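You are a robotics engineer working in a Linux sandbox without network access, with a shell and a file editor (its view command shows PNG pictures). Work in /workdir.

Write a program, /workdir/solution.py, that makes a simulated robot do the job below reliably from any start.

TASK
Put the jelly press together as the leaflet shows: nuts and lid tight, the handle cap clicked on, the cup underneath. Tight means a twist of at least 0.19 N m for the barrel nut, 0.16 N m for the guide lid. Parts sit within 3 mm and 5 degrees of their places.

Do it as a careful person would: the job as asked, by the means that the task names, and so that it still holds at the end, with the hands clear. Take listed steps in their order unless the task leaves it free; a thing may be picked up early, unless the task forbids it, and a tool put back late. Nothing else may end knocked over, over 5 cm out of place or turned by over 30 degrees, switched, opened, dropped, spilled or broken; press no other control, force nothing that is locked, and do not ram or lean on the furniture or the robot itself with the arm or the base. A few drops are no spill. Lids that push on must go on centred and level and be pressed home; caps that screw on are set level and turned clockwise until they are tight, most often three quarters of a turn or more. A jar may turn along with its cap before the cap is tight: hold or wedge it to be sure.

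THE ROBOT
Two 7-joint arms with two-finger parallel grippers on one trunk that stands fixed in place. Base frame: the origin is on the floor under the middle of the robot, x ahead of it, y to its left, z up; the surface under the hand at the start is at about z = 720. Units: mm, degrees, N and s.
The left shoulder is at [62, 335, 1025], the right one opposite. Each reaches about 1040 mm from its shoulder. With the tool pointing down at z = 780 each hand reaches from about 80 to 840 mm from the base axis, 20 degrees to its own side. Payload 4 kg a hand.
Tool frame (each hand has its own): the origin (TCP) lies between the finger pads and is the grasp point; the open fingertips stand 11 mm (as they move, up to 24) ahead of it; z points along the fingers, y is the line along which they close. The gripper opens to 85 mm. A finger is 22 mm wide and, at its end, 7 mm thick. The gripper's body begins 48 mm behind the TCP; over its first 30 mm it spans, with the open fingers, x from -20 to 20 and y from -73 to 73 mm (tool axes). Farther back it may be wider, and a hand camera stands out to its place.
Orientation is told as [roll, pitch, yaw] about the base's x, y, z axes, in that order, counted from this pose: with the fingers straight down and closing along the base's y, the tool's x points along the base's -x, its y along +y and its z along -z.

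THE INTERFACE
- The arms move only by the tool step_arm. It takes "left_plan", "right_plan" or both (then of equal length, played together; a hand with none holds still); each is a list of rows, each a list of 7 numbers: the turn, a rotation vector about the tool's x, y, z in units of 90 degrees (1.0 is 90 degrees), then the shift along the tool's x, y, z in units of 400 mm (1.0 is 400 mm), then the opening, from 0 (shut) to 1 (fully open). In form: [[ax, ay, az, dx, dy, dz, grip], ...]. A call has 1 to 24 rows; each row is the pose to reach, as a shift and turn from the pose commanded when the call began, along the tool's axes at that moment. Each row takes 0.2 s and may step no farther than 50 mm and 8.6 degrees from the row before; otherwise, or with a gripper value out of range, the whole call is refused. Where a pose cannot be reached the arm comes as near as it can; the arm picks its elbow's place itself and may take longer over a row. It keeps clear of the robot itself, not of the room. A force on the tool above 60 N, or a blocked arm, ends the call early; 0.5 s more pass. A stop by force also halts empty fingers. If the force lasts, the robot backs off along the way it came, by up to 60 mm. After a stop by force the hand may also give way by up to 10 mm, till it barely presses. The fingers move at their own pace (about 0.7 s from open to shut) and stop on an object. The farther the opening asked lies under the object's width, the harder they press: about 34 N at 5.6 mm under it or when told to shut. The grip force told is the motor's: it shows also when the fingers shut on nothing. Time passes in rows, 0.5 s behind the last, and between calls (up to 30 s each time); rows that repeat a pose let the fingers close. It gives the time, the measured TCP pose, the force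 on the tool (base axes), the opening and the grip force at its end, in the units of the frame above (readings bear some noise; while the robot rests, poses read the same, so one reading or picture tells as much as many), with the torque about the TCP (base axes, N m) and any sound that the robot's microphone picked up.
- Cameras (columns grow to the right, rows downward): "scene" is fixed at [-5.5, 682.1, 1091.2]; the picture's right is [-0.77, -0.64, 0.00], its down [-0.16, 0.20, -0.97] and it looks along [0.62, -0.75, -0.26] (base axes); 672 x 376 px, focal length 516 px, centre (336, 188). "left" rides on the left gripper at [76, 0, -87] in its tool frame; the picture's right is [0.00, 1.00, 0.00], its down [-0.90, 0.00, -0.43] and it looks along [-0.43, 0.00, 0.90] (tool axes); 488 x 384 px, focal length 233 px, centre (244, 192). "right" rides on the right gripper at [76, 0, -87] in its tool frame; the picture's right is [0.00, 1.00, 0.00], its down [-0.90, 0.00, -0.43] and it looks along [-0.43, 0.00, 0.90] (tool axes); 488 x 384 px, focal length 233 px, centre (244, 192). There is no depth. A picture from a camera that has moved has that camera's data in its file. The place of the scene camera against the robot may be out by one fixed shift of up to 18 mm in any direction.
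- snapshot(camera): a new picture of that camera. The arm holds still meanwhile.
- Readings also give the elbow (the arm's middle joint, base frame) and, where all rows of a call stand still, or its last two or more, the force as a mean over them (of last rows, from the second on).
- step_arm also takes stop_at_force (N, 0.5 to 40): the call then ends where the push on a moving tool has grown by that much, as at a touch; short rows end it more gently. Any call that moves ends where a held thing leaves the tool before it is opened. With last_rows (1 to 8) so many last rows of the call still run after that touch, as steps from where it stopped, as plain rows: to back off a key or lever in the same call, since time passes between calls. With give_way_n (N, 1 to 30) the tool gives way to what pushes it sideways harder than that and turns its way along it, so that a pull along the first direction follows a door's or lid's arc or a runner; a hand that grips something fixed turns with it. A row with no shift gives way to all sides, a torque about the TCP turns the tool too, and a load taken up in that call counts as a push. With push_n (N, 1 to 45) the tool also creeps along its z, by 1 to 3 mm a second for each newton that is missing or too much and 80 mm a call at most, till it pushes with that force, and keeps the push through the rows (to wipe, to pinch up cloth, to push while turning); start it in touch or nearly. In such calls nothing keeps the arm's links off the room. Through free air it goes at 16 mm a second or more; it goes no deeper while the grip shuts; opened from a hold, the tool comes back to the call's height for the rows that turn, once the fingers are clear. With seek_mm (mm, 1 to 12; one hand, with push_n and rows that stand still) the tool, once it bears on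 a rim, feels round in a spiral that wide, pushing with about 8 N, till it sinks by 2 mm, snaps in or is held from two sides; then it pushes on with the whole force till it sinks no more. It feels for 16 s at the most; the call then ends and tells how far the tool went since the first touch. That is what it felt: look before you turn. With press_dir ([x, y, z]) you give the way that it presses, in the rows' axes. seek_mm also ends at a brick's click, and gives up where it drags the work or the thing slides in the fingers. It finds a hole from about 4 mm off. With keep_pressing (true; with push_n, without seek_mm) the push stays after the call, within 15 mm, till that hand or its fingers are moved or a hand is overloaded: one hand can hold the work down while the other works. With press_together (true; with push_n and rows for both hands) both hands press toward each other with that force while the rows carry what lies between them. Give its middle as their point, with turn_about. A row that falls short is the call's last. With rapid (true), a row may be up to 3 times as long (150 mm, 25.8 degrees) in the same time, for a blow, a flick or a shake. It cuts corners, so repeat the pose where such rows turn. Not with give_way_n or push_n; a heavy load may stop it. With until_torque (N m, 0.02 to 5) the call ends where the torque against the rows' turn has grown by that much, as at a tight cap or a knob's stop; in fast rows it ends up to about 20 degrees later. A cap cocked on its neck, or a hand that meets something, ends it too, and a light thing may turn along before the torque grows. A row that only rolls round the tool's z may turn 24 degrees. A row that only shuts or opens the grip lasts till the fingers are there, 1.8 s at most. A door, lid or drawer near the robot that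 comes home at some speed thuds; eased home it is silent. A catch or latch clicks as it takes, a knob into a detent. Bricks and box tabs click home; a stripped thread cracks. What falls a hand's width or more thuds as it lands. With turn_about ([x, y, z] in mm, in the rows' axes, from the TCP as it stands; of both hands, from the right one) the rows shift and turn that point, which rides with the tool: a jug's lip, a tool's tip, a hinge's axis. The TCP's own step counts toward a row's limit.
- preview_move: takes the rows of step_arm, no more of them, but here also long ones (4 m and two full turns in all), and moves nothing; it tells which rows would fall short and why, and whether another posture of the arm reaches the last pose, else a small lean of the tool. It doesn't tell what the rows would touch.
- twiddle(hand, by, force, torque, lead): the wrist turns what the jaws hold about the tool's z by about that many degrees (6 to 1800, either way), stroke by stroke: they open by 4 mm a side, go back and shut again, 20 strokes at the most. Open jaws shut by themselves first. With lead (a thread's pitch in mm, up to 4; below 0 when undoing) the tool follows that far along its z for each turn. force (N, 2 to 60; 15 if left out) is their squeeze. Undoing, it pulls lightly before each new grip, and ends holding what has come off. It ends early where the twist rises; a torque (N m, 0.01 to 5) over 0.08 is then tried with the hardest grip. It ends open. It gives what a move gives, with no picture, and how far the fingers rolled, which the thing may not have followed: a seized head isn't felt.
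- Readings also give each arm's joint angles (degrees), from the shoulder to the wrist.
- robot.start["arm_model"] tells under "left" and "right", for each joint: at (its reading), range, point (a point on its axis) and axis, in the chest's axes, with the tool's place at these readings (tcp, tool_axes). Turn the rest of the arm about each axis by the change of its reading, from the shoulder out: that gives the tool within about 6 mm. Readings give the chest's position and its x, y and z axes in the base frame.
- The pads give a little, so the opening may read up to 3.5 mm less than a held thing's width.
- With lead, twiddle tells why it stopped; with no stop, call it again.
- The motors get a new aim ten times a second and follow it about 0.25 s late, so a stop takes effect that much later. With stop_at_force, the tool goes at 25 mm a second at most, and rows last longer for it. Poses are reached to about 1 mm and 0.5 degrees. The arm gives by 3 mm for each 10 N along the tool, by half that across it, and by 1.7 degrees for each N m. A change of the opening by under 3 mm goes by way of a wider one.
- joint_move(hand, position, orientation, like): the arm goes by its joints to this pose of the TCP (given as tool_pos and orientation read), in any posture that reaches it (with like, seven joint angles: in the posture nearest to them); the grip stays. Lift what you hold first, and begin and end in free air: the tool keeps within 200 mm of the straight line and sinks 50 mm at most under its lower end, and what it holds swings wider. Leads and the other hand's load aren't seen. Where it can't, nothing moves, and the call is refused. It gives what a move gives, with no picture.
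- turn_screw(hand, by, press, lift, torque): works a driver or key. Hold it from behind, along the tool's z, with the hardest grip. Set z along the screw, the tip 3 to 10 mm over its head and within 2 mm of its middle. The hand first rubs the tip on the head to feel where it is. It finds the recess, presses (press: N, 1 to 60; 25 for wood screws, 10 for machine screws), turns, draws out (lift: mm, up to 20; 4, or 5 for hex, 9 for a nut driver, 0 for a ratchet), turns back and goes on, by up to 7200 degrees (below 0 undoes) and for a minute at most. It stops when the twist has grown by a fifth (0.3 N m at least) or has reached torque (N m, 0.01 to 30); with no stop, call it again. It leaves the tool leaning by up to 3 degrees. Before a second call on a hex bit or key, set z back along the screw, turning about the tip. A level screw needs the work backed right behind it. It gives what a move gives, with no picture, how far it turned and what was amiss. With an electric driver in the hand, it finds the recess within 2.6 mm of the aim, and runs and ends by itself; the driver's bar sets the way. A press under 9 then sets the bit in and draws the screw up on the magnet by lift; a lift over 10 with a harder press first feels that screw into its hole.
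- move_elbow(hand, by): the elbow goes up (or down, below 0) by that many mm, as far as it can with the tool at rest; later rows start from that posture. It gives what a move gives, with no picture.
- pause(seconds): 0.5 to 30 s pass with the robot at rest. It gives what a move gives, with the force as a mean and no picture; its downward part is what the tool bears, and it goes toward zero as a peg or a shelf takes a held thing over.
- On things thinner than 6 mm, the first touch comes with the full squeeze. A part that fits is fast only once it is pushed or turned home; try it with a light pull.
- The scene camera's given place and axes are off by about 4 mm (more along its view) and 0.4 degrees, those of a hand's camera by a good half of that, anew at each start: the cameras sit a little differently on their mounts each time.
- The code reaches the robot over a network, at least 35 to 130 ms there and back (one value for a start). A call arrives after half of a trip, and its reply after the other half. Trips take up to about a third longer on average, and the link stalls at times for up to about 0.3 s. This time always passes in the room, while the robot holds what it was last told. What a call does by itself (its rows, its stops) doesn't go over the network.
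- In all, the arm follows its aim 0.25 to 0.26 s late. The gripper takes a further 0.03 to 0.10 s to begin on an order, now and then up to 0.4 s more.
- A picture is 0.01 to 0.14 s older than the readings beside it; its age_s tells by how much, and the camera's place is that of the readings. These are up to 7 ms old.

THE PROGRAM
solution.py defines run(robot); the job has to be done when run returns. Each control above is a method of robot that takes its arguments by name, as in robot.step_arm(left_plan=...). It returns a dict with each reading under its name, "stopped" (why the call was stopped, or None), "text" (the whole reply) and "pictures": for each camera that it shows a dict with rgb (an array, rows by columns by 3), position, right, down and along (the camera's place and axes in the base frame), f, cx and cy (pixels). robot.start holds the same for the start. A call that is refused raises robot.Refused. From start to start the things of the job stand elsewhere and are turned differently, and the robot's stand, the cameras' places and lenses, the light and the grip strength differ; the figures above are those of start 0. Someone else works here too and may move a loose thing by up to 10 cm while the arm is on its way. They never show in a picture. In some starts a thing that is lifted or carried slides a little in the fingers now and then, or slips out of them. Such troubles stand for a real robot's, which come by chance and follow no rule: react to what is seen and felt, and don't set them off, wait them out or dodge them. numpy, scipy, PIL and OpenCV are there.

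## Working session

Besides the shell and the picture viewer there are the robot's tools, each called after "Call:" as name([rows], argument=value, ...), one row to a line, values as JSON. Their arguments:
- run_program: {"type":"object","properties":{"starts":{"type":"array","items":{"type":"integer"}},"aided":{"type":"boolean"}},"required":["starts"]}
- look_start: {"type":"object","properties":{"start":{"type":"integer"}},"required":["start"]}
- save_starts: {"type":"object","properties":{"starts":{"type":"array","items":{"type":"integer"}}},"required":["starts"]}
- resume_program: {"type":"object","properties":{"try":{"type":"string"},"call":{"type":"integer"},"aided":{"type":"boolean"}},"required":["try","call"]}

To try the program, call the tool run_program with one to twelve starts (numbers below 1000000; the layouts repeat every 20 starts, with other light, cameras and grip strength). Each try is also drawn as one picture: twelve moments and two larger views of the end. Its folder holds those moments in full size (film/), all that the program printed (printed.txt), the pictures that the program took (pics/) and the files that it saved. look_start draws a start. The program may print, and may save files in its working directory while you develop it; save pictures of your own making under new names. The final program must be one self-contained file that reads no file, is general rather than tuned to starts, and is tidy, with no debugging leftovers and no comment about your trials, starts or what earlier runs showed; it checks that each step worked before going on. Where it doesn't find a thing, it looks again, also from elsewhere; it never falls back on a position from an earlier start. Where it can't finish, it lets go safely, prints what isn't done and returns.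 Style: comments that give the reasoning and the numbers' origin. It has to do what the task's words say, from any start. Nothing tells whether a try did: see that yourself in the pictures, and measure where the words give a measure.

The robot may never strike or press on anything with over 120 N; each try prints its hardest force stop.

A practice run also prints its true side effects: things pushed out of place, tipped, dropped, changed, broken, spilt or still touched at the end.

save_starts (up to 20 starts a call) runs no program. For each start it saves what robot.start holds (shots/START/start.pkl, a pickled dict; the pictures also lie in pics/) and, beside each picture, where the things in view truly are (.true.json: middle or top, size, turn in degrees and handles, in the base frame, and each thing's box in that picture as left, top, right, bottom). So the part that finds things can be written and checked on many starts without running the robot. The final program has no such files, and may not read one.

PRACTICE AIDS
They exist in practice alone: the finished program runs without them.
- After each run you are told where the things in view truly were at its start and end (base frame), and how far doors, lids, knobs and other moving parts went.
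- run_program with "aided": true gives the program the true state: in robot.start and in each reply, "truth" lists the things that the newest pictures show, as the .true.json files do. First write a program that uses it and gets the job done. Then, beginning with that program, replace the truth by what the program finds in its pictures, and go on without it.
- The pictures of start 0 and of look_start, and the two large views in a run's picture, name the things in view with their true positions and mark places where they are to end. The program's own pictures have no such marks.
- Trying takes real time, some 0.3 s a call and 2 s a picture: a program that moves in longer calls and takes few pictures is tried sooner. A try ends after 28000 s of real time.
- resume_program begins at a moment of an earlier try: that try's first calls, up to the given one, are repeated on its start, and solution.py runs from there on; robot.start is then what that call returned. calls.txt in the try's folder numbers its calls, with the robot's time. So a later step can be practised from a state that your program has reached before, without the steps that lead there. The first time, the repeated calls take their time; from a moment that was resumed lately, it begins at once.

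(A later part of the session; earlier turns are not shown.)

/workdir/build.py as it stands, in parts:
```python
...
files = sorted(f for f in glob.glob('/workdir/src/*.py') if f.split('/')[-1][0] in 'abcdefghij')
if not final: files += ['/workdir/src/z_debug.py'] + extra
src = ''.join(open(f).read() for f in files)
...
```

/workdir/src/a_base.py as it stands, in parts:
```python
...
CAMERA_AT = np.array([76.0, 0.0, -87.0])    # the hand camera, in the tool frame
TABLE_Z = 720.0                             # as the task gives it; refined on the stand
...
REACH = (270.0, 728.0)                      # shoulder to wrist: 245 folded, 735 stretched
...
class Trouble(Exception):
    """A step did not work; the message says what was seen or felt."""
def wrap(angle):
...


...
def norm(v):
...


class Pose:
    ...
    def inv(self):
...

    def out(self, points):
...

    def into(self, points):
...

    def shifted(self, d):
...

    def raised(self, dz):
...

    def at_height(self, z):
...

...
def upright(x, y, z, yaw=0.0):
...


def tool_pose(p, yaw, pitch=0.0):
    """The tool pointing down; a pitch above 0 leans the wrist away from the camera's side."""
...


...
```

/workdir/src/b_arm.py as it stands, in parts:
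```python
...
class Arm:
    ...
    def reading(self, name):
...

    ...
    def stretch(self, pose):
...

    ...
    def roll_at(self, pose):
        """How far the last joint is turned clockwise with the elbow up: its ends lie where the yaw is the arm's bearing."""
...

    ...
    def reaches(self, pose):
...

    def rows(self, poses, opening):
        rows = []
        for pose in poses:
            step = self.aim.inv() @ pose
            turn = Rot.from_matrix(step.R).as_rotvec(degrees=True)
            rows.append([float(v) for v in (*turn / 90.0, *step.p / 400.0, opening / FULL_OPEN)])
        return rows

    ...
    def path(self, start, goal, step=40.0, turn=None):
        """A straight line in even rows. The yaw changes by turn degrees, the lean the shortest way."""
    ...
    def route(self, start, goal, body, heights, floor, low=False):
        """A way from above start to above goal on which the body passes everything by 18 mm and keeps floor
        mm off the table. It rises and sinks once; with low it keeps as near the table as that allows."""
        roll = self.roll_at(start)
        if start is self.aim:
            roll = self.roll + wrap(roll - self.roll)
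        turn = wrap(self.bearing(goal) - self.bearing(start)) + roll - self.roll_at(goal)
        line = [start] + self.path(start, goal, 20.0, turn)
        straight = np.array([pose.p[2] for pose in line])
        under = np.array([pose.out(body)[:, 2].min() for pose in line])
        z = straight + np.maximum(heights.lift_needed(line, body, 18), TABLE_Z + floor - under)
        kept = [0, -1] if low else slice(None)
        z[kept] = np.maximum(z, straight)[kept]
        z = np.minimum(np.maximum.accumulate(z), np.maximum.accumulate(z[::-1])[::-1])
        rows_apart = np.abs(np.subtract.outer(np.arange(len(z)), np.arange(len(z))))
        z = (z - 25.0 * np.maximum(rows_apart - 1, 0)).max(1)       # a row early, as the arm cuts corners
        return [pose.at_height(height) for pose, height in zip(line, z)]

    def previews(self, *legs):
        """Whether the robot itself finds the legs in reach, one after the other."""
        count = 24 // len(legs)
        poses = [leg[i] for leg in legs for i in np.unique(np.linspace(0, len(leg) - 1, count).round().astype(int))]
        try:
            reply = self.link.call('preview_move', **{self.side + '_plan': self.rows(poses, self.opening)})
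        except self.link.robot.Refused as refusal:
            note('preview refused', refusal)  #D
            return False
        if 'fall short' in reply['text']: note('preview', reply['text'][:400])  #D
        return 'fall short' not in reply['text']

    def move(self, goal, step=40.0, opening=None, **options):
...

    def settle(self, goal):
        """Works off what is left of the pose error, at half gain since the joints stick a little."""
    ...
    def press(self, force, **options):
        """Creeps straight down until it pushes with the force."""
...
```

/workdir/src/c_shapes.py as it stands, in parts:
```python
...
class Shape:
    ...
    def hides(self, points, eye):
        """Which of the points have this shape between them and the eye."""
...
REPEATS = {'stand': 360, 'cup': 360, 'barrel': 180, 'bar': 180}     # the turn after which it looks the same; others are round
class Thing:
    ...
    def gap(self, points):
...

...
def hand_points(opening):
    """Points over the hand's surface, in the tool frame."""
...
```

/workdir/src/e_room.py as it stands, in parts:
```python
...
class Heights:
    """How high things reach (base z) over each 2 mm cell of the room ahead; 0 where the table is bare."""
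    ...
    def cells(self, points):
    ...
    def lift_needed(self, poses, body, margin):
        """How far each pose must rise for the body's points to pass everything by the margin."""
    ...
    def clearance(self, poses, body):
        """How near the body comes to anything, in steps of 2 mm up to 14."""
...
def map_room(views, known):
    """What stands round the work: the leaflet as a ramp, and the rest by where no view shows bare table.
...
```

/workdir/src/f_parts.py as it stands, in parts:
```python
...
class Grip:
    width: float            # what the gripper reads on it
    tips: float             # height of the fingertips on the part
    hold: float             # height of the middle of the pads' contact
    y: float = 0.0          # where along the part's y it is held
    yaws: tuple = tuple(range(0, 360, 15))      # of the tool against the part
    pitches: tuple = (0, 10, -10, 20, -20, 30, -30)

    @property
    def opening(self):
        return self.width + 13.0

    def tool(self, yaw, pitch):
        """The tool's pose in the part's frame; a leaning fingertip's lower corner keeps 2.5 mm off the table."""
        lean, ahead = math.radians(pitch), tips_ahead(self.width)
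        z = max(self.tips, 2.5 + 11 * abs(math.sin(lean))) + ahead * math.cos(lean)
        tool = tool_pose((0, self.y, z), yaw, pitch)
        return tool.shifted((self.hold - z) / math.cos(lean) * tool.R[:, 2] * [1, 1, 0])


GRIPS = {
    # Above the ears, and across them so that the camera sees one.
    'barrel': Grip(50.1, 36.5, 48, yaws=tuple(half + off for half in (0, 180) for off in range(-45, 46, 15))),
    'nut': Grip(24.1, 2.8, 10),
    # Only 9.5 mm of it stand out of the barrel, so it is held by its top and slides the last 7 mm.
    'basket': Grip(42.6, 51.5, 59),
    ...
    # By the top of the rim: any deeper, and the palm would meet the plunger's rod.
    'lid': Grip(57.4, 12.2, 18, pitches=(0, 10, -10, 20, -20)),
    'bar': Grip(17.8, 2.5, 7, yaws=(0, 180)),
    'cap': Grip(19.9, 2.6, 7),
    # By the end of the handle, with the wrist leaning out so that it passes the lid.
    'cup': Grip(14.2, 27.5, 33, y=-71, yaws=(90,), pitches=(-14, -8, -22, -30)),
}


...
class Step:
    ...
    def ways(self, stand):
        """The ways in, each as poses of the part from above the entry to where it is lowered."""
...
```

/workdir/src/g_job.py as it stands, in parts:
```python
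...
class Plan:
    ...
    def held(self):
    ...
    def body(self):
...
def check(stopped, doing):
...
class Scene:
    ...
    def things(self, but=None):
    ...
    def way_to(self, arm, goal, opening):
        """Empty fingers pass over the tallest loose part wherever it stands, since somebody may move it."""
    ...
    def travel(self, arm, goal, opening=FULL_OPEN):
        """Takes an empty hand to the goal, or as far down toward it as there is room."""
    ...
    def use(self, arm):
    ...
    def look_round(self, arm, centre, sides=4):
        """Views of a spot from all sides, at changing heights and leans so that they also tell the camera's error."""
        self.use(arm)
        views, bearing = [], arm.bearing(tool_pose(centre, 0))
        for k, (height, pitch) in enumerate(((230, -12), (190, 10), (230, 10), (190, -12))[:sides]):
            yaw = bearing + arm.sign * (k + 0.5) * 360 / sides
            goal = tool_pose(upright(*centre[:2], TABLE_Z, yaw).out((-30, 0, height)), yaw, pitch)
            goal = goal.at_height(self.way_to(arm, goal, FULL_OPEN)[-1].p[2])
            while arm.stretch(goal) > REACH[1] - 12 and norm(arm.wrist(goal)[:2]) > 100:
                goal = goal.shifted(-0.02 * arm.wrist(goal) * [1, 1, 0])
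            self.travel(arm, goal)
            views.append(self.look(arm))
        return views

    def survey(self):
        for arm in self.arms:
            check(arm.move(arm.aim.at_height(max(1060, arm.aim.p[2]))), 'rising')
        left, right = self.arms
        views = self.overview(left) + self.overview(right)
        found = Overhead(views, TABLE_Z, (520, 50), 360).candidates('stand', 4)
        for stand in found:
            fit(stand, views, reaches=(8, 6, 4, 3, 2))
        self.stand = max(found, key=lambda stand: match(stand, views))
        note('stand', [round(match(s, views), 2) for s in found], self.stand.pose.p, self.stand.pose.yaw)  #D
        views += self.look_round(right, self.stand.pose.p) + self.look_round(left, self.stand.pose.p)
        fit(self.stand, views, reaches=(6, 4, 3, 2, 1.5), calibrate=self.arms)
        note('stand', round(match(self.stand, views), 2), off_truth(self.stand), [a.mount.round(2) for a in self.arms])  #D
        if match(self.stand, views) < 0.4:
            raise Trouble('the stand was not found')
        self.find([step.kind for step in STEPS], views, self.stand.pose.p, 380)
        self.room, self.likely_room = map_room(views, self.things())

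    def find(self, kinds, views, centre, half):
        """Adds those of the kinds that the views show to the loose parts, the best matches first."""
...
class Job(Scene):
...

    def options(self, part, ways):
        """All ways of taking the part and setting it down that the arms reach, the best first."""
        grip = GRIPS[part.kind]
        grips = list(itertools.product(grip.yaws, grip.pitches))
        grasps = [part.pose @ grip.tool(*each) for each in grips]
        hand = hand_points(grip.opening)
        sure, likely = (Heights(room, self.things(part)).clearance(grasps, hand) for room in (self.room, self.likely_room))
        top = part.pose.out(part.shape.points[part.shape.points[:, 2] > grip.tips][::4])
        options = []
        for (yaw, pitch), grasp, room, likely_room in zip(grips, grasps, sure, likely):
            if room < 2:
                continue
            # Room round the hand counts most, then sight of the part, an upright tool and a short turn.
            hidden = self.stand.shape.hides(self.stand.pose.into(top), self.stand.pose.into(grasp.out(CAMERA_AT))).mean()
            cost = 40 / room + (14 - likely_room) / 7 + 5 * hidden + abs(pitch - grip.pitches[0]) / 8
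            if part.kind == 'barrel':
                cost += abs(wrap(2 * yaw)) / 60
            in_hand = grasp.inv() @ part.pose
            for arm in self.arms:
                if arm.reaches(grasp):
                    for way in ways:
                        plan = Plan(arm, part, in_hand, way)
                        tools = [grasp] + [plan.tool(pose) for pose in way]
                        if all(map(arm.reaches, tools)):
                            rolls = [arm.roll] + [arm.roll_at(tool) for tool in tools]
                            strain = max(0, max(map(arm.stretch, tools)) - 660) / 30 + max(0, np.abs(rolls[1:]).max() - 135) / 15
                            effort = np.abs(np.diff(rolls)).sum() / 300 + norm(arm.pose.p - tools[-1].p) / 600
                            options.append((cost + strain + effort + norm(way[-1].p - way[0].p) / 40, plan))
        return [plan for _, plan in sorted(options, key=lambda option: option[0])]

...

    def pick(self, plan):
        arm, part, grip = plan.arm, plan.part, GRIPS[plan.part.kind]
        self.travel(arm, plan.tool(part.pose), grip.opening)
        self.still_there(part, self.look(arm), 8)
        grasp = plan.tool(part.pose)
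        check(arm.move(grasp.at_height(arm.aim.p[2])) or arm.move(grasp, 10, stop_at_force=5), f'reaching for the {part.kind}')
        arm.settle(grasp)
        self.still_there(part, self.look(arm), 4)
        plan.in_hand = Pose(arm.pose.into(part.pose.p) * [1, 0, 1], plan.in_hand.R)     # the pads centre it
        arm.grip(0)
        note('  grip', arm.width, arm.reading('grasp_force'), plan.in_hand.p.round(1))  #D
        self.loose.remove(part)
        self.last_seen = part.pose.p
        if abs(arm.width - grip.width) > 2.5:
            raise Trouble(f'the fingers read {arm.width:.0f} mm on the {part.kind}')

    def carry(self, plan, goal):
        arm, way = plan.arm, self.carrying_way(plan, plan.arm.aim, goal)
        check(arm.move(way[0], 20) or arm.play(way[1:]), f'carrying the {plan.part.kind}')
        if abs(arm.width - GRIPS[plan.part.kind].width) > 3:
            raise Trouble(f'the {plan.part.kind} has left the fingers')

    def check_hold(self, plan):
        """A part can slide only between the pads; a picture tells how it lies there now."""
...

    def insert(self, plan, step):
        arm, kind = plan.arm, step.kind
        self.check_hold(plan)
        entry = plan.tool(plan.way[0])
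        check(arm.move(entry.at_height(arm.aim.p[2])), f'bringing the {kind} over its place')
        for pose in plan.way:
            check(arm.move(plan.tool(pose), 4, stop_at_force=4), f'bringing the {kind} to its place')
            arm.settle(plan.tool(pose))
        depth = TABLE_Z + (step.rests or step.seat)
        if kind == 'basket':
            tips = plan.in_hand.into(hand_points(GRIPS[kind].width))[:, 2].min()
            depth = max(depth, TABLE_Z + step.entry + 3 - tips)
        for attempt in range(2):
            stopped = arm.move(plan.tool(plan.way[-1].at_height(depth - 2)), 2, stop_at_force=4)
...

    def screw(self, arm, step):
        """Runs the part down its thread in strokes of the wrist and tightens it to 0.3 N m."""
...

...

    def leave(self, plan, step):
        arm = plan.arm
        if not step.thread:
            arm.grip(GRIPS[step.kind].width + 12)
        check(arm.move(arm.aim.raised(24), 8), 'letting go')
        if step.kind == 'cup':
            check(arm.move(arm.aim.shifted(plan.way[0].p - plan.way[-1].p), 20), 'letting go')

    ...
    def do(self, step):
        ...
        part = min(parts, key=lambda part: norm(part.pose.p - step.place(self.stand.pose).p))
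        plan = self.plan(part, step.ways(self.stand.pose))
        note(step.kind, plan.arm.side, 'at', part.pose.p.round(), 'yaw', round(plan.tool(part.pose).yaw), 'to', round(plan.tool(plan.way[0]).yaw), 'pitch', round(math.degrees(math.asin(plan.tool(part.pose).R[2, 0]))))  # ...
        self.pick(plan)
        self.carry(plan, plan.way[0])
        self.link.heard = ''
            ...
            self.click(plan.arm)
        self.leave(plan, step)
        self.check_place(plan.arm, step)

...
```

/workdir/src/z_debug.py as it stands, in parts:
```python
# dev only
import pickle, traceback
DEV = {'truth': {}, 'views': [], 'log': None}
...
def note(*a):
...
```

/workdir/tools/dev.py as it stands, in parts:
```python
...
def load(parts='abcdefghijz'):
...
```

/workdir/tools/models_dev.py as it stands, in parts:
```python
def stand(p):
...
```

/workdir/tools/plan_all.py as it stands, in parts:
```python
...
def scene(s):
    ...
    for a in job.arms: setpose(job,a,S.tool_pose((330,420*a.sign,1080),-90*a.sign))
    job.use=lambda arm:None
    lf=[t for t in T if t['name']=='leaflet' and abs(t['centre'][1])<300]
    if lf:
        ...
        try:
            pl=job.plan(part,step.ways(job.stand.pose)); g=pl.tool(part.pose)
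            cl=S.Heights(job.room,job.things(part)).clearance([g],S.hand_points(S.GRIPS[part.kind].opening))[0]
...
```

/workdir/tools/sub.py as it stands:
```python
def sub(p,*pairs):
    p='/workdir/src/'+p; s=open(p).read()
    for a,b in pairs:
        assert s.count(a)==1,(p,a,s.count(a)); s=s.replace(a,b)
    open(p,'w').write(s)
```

```bash
cd /workdir && python3 - <<'E'
import sys; sys.path.insert(0,'tools')
from sub import sub
sub('b_arm.py',
('''        rows = []
        for pose in poses:
            step = self.aim.inv() @ pose
            turn = Rot.from_matrix(step.R).as_rotvec(degrees=True)
''','''        rows, turn = [], np.zeros(3)
        for pose in poses:
            step = self.aim.inv() @ pose
            short = Rot.from_matrix(step.R).as_rotvec(degrees=True)
            turn = min(short, short * (1 - 360 / max(norm(short), 1e-6)), key=lambda way_round: norm(way_round - turn))
'''),
('''    def rows(self, poses''','''    def within_reach(self, pose):
        """The pose, drawn level toward the shoulder as far as is needed."""
        wrist = self.wrist(pose)
        room = math.sqrt(max((REACH[1] - 8) ** 2 - wrist[2] ** 2, 1))
        return pose.shifted(min(0, room / norm(wrist[:2]) - 1) * wrist * [1, 1, 0])

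    def rows(self, poses'''),
('''        straight = np.array([pose.p[2] for pose in line])
        under = np.array([pose.out(body)[:, 2].min() for pose in line])
        z = straight + np.maximum(heights.lift_needed(line, body, 18), TABLE_Z + floor - under)
        kept = [0, -1] if low else slice(None)
        z[kept] = np.maximum(z, straight)[kept]
        z = np.minimum(np.maximum.accumulate(z), np.maximum.accumulate(z[::-1])[::-1])
        rows_apart = np.abs(np.subtract.outer(np.arange(len(z)), np.arange(len(z))))
        z = (z - 25.0 * np.maximum(rows_apart - 1, 0)).max(1)       # a row early, as the arm cuts corners
        return [pose.at_height(height) for pose, height in zip(line, z)]
''','''        if low:
            line[1:-1] = [pose.at_height(TABLE_Z) for pose in line[1:-1]]
        rows_apart = np.abs(np.subtract.outer(np.arange(len(line)), np.arange(len(line))))
        for early in (0, 1):        # in the end it rises a row early, as the arm cuts corners
            under = np.array([pose.out(body)[:, 2].min() for pose in line])
            lift = np.maximum(heights.lift_needed(line, body, 18), TABLE_Z + floor - under)
            z = np.array([pose.p[2] for pose in line]) + np.maximum(lift, 0)
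            z = np.minimum(np.maximum.accumulate(z), np.maximum.accumulate(z[::-1])[::-1])
            z = (z - 25.0 * np.maximum(rows_apart - early, 0)).max(1)
            line = [pose.at_height(height) for pose, height in zip(line, z)]
            line[1:-1] = map(self.within_reach, line[1:-1])
        return line
'''),
("note('preview', reply['text'][:400])","note('preview', re.sub(r'(, \\d+)+ ', ' ', reply['text'])[:130])"),
)
sub('z_debug.py',("import pickle, traceback","import pickle, traceback, re"))
sub('f_parts.py',
('''    y: float = 0.0          # where along the part's y it is held
    yaws: tuple = tuple(range(0, 360, 15))      # of the tool against the part
    pitches: tuple = (0, 10, -10, 20, -20, 30, -30)
''','''    yaws: tuple = tuple(range(0, 360, 15))      # of the tool against the part
    spots: tuple = ((0, 0),)                    # where on the part it may be held, the best first
'''),
('''    def tool(self, yaw, pitch):''','''    def tool(self, spot, yaw, pitch):'''),
("tool_pose((0, self.y, z), yaw, pitch)","tool_pose((*spot, z), yaw, pitch)"),
("Grip(57.4, 12.2, 18, pitches=(0, 10, -10, 20, -20))","Grip(57.4, 12.2, 18)"),
("yaws=(0, 180)),","yaws=(0, 180), spots=((0, 0), (22, 0), (-22, 0))),"),
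('''    # By the end of the handle, with the wrist leaning out so that it passes the lid.
    'cup': Grip(14.2, 27.5, 33, y=-71, yaws=(90,), pitches=(-14, -8, -22, -30)),
}
''','''    'cup': Grip(14.2, 27.5, 33, yaws=(90, 270), spots=((0, -71),)),
}
PITCHES = (0, 10, -10, 20, -20, 30, -30)


def holds(kind, for_its_place=True):
    """The tool's poses in the part's frame, each with what it costs to use it rather than the plainest."""
    grip = GRIPS[kind]
    yaws, pitches = grip.yaws, PITCHES
    if for_its_place and kind == 'cup':
        yaws, pitches = (90,), (-14, -8, -22, -30)      # camera outward and wrist leaning out, to pass the lid
    if for_its_place and kind == 'lid':
        pitches = PITCHES[:5]                           # leaning farther, the links would meet the rod
    return [(abs(pitch - pitches[0]) / 8 + 3 * (spot != grip.spots[0]) + (kind == 'barrel') * abs(wrap(2 * yaw)) / 60,
             grip.tool(spot, yaw, pitch)) for spot, yaw, pitch in itertools.product(grip.spots, yaws, pitches)]
'''))
s=open('src/g_job.py').read()
a=s.index("    def options(self"); b=s.index("    def pick(self")
s=s[:a]+'''    def options(self, part, ways, aside=False):
        """All ways of taking the part and setting it down that the arms reach, the best first."""
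        grip = GRIPS[part.kind]
        costs, grasps = zip(*((cost, part.pose @ tool) for cost, tool in holds(part.kind, not aside)))
        hand = hand_points(grip.opening)
        sure, likely = (Heights(room, self.things(part)).clearance(grasps, hand) for room in (self.room, self.likely_room))
        top = part.pose.out(part.shape.points[part.shape.points[:, 2] > grip.tips][::4])
        options = []
        for cost, grasp, room, likely_room in zip(costs, grasps, sure, likely):
            if room < 2:
                continue
            # Room round the hand counts most, then sight of the part, an easy posture and a short way.
            hidden = self.stand.shape.hides(self.stand.pose.into(top), self.stand.pose.into(grasp.out(CAMERA_AT))).mean()
            cost += 40 / room + (14 - likely_room) / 7 + 5 * hidden
            in_hand = grasp.inv() @ part.pose
            for arm, way in itertools.product([arm for arm in self.arms if arm.reaches(grasp)], ways):
                plan = Plan(arm, part, in_hand, way)
                tools = [grasp] + [plan.tool(pose) for pose in way]
                if all(map(arm.reaches, tools)):
                    rolls = [arm.roll] + [arm.roll_at(tool) for tool in tools]
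                    strain = max(0, max(map(arm.stretch, tools)) - 660) / 30 + max(0, np.abs(rolls[1:]).max() - 135) / 20
                    effort = np.abs(np.diff(rolls)).sum() / 300 + (norm(arm.pose.p - grasp.p) + norm(grasp.p - tools[1].p)) / 600
                    options.append((cost + strain + effort + norm(way[-1].p - way[0].p) / 40, plan))
        return [plan for _, plan in sorted(options, key=lambda option: option[0])]

    def carrying_way(self, plan, start, heights=None):
        heights = heights or Heights(self.likely_room, self.things(plan.part))
        return plan.arm.route(start, plan.tool(plan.way[0]), plan.body(), heights, 20, low=True)

    def plan(self, part, ways, aside=False):
        """The best option whose whole way is in reach, or None. The robot is asked about each hold and arm once."""
        opening, heights, asked = GRIPS[part.kind].opening, Heights(self.likely_room, self.things(part)), []
        for plan in self.options(part, ways, aside)[:1500]:
            arm, grasp = plan.arm, plan.tool(part.pose)
            if (arm, plan.in_hand) in asked or aside and heights.clearance([plan.tool(plan.way[0])], hand_points(opening)) < 10:
                continue
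            legs = [[grasp] + self.carrying_way(plan, grasp, heights), [plan.tool(pose) for pose in plan.way]]
            if all(map(arm.reaches, legs[0])):
                asked.append((arm, plan.in_hand))
                approach = self.way_to(arm, grasp, opening)
                if arm.reaches(approach[-1]):
                    self.use(arm)
                    if arm.previews(approach, *legs):
                        return plan
            if len(asked) == 30:
                break
        return None

    def spare_places(self, part):
        """Upright poses on the roomiest spots between where the things stood at first, which are surely on the table."""
        heights = Heights(self.likely_room, self.things(part))
        inside = np.zeros(heights.grid.shape, np.uint8)
        cv2.fillConvexPoly(inside, cv2.convexHull(heights.cells(self.first_spots).astype(np.int32)), 1)
        room = cv2.distanceTransform(np.uint8(heights.grid == 0), cv2.DIST_L2, 5) * inside
        places = []
        for _ in range(6):
            row, column = np.unravel_index(np.argmax(room), room.shape)
            cv2.circle(room, (int(column), int(row)), 20, 0, -1)
            spot = Heights.CORNER + Heights.CELL * np.array([column, row])
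            for yaw in range(0, 360, 30):
                pose = upright(*spot, TABLE_Z, yaw)
                places.append(pose.shifted(-pose.R @ (part.shape.middle * [1, 1, 0])))
        return [pose for pose, room in zip(places, heights.clearance(places, part.shape.points)) if room > 12]

    def make_room(self, part, ways):
        """Moves a part that no hand can take to its place from where it stands, or else the neighbour in its way."""
        def possible(moved, pose):
            stood, moved.pose = moved.pose, pose
            options = self.options(part, ways[::max(1, len(ways) // 4)])
            moved.pose = stood
            return bool(options)

        for moved in sorted(self.loose, key=lambda other: other.gap(part.pose.out(part.shape.points)).min())[:4]:
            places = self.spare_places(moved)
            if moved.kind not in REPEATS or moved is not part:
                places = [pose for pose in places if possible(moved, pose)] if False else places
            places = [pose for pose in places if possible(moved, pose)]
            plan = self.plan(moved, [[pose.raised(4)] for pose in places], aside=True)
            if plan:
                note('aside', moved.kind, plan.arm.side, plan.way[0].p.round(), round(plan.way[0].yaw))  #D
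                self.pick(plan)
                return self.set_down(plan)
        raise Trouble(f'no arm can bring the {part.kind} to its place')

    def set_down(self, plan):
        """Stands the held part on the table at the end of its way."""
        self.carry(plan)
        self.check_hold(plan)
        self.approach(plan)
        self.lower(plan, TABLE_Z)
        plan.part.pose = plan.way[-1].at_height(TABLE_Z)
        self.loose.append(plan.part)
        self.release(plan)

'''.replace('''            if moved.kind not in REPEATS or moved is not part:
                places = [pose for pose in places if possible(moved, pose)] if False else places
''','').replace('''            places = self.spare_places(moved)
            places = [pose for pose in places if possible(moved, pose)]
''','''            places = [pose for pose in self.spare_places(moved) if possible(moved, pose)]
''')+s[b:]
open('src/g_job.py','w').write(s)
a=s.index("    def insert(self"); b=s.index("    def screw(self")
s=s[:a]+'''    def approach(self, plan):
        arm, doing = plan.arm, f'bringing the {plan.part.kind} to its place'
        check(arm.move(plan.tool(plan.way[0]).at_height(arm.aim.p[2])), doing)
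        for pose in plan.way:
            check(arm.move(plan.tool(pose), 4, stop_at_force=4), doing)
            arm.settle(plan.tool(pose))

    def lower(self, plan, depth):
        """Lowers the part at 10 mm a second until it touches; tells how far above the depth it then is."""
        stopped = plan.arm.move(plan.tool(plan.way[-1].at_height(depth - 2)), 2, stop_at_force=4)
        short = plan.held.pose.p[2] - depth
        note('  lowered', plan.part.kind, 'short', round(short, 1), 'xy', (plan.held.pose.p - plan.way[-1].p)[:2].round(1), plan.arm.reading('wrist_force'), (stopped or '')[:70])  #D
        return short

    def insert(self, plan, step):
        arm, kind = plan.arm, step.kind
        self.check_hold(plan)
        self.approach(plan)
        depth = TABLE_Z + (step.rests or step.seat)
        if kind == 'basket':
            tips = plan.in_hand.into(hand_points(GRIPS[kind].width))[:, 2].min()
            depth = max(depth, TABLE_Z + step.entry + 3 - tips)
        if self.lower(plan, depth) > 3:
            arm.press(6, seek_mm=4)
            plan.way[-1] = plan.way[-1].shifted((plan.held.pose.p - plan.way[-1].p) * [1, 1, 0])
            short = self.lower(plan, depth)
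            if short > 3:
                raise Trouble(f'the {kind} stays {short:.0f} mm above its seat')

'''+s[b:]
open('src/g_job.py','w').write(s)
sub('g_job.py',
('''            while arm.stretch(goal) > REACH[1] - 12 and norm(arm.wrist(goal)[:2]) > 100:
                goal = goal.shifted(-0.02 * arm.wrist(goal) * [1, 1, 0])
            self.travel(arm, goal)
''','''            self.travel(arm, arm.within_reach(goal))
'''),
("        self.room, self.likely_room = map_room(views, self.things())\n","        self.room, self.likely_room = map_room(views, self.things())\n        self.first_spots = np.array([thing.middle for thing in self.things()])\n"),
('''    def carry(self, plan, goal):
        arm, way = plan.arm, self.carrying_way(plan, plan.arm.aim, goal)''','''    def carry(self, plan):
        arm, way = plan.arm, self.carrying_way(plan, plan.arm.aim)'''),
('''    def leave(self, plan, step):
        arm = plan.arm
        if not step.thread:
            arm.grip(GRIPS[step.kind].width + 12)
        check(arm.move(arm.aim.raised(24), 8), 'letting go')
        if step.kind == 'cup':
''','''    def release(self, plan):
        """Opens, rises off the part and goes back out the way it came."""
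        arm = plan.arm
        if arm.opening < 1:
            arm.grip(GRIPS[plan.part.kind].opening)
        check(arm.move(arm.aim.raised(24), 8), 'letting go')
        if len(plan.way) > 1:
'''),
('''        plan = self.plan(part, step.ways(self.stand.pose))
''','''        ways = step.ways(self.stand.pose)
        plan = self.plan(part, ways)
        if not plan:
            self.make_room(part, ways)
            plan = self.plan(part, ways)
        if not plan:
            raise Trouble(f'no arm can bring the {part.kind} to its place')
'''),
("self.carry(plan, plan.way[0])","self.carry(plan)"),
("self.leave(plan, step)","self.release(plan)"),
)
s=open('tools/plan_all.py').read()
s=s.replace("    job.use=lambda arm:None\n","    job.use=lambda arm:None; job.first_spots=np.array([t.middle for t in job.things()]); job.pick=lambda p:None; job.log=[]\n    def sd(p): p.part.pose=p.way[0].at_height(720); job.log.append(f'[aside {p.part.kind} {p.arm.side} {p.part.pose.p[:2].round()} {p.part.pose.yaw:.0f}]')\n    job.set_down=sd\n")
s=s.replace("pl=job.plan(part,step.ways(job.stand.pose)); g=","ways=step.ways(job.stand.pose); pl=job.plan(part,ways)\n            if not pl: job.make_room(part,ways); out.append(job.log[-1]); pl=job.plan(part,ways)\n            g=")
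open('tools/plan_all.py','w').write(s)
E
(python3 tools/plan_all.py 0 1 2 3 4 5 6 7 8 9 > /tmp/p1 2>&1 & python3 tools/plan_all.py 10 11 12 13 14 15 16 17 18 19 > /tmp/p2 2>&1; wait); cat /tmp/p1 /tmp/p2; python3 build.py
python3 - <<'E'
import pickle
V=pickle.load(open('/workdir/runs/015_start4/views.pkl','rb'))
for t in V[-1]['truth']: 
    if t.get('tilt') is not None and 'carton' not in t['name']: print(t['name'],t['centre'],t['yaw'],t['tilt'],t['foot_top_z'])
E
```

```text
0  barr:L+0 nut:L+10 nut:L+0 bask:L+0 plun:L+0 lid:L+0 bar:L+0 cap:L+20 cup:L-14 2s
1  barr:L-10 nut:L+0 nut:L+0 bask:L+0 plun:R+0 lid:R+0 bar:L+0 cap:L+0 [aside cup left [327.  31.] 120] cup:R-14 5s
2  barr:L+0 nut:L+0 nut:L-10 bask:L+0 plun:L+0 lid:L+0 bar:L+0 cap:L+10/c10 cup:L-14 2s
3  barr:L+0 nut:L+0 nut:L+0 bask:L+0 plun:L+0 lid:R+0 bar:L+0 cap:L+0 cup:L-8/side 3s
4  barr:L+0/c12 nut:L+0/c12 nut:L+0 bask:R+0 plun:R+0 lid:R+0 bar:R+0 cap:R+0 cup:R-14 3s
5  barr:L+0 nut:L+0 nut:L+0 bask:L+0 plun:L+0 lid:L+0 bar:L+0 cap:R+0 cup:L-14 3s
6 (no leaflet) barr:L+0 nut:L+0 nut:L+0 bask:L+0 plun:L+0 lid:R-10 bar:L+0 cap:L+0 cup:L-14 3s
7  barr:L+0 nut:L+0 nut:L+0 bask:L+0 plun:L+0 lid:R+0 bar:L+0 cap:L+0 cup:R-8/c8 3s
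8  barr:L+0 nut:L+0 nut:L+0 bask:L+0 plun:L+0 lid:L+0 bar:L+10 cap:L+0 cup:R-8 3s
9  barr:L+0 nut:L+0 nut:L+10/c12 bask:L+0 plun:L+0 lid:L+0 bar:L+0 cap:L+0 cup:R-14 2s
10 (no leaflet) barr:L+0 nut:R-10/c10 nut:R+0 bask:R+0 plun:R+0 lid:R+0 bar:R+0 cap:R+0 cup:R-14 3s
11  barr:R+20 nut:L+0 nut:L+0 bask:L+0 plun:L+20 lid:L+0 bar:L+0 cap:L+0 cup:R-14 2s
12  barr:L+0 nut:L+0/c12 nut:L+0 bask:L+0 plun:L+0 lid:L+0 bar:L+0 cap:L+0 cup:R-14 2s
13  barr:L+0 nut:L+0 nut:L+0 bask:L+0 plun:L+0 lid:R+20/c12 bar:L+0 cap:L+0 cup:L-14 2s
14  barr:L+0 nut:L+0 nut:R-10 bask:R+0 plun:R+0 lid:R+0 bar:R+0 cap:R+0 cup:L-14 3s
15  barr:L+0 nut:L+0 nut:L+10 bask:L+0 plun:L+0 lid:R+0 bar:R+0 cap:L-10 cup:L-14 2s
16  barr:L+0 nut:L+0 nut:L+0 bask:L+0 plun:L+0 lid:R+0 bar:R-30/c2 cap:L-10/c12 cup:L-14 3s
17  barr:L+0 nut:L+0 nut:L+0 bask:L+0 plun:L+0 lid:R+0 bar:R+0 cap:R+0 cup:R-14 3s
18  barr:L+0 nut:L+0/c8 nut:L+10 bask:L+0 plun:L+0 lid:R+0 bar:R+0 cap:R+10 cup:L-14 2s
19  barr:L+0 nut:L+0 nut:L+0 bask:L+0 plun:L+20 lid:R+0 bar:L+10 cap:L+0 cup:R-14 3s
1244 lines
press stand [450.0, 18.0, 779.0] -90.0 0 [720.0, 839.0]
catch cup [282.0, -120.0, 741.0] 91.0 0 [720.0, 762.0]
press barrel [441.0, 18.0, 822.0] -90.0 0 [792.0, 852.0]
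pierced basket [440.0, 18.0, 828.0] 134.0 0 [795.0, 862.0]
plunger [440.0, 17.0, 862.0] -13.0 0 [798.0, 927.0]
handle bar [440.0, 18.0, 910.0] -90.0 3 [901.0, 919.0]
barrel nut [440.0, -47.0, 830.0] 150.0 0 [822.0, 838.0]
barrel nut [440.0, 83.0, 830.0] -89.0 0 [822.0, 838.0]
guide lid [441.0, 18.0, 858.0] 33.0 0 [842.0, 874.0]
handle cap [440.0, 17.0, 925.0] 23.0 0 [917.0, 933.0]
leaflet [733.0, 27.0, 853.0] -89.0 0 [720.0, 985.0]
red tape gun [372.0, 323.0, 749.0] 2.0 0 [720.0, 778.0]
```

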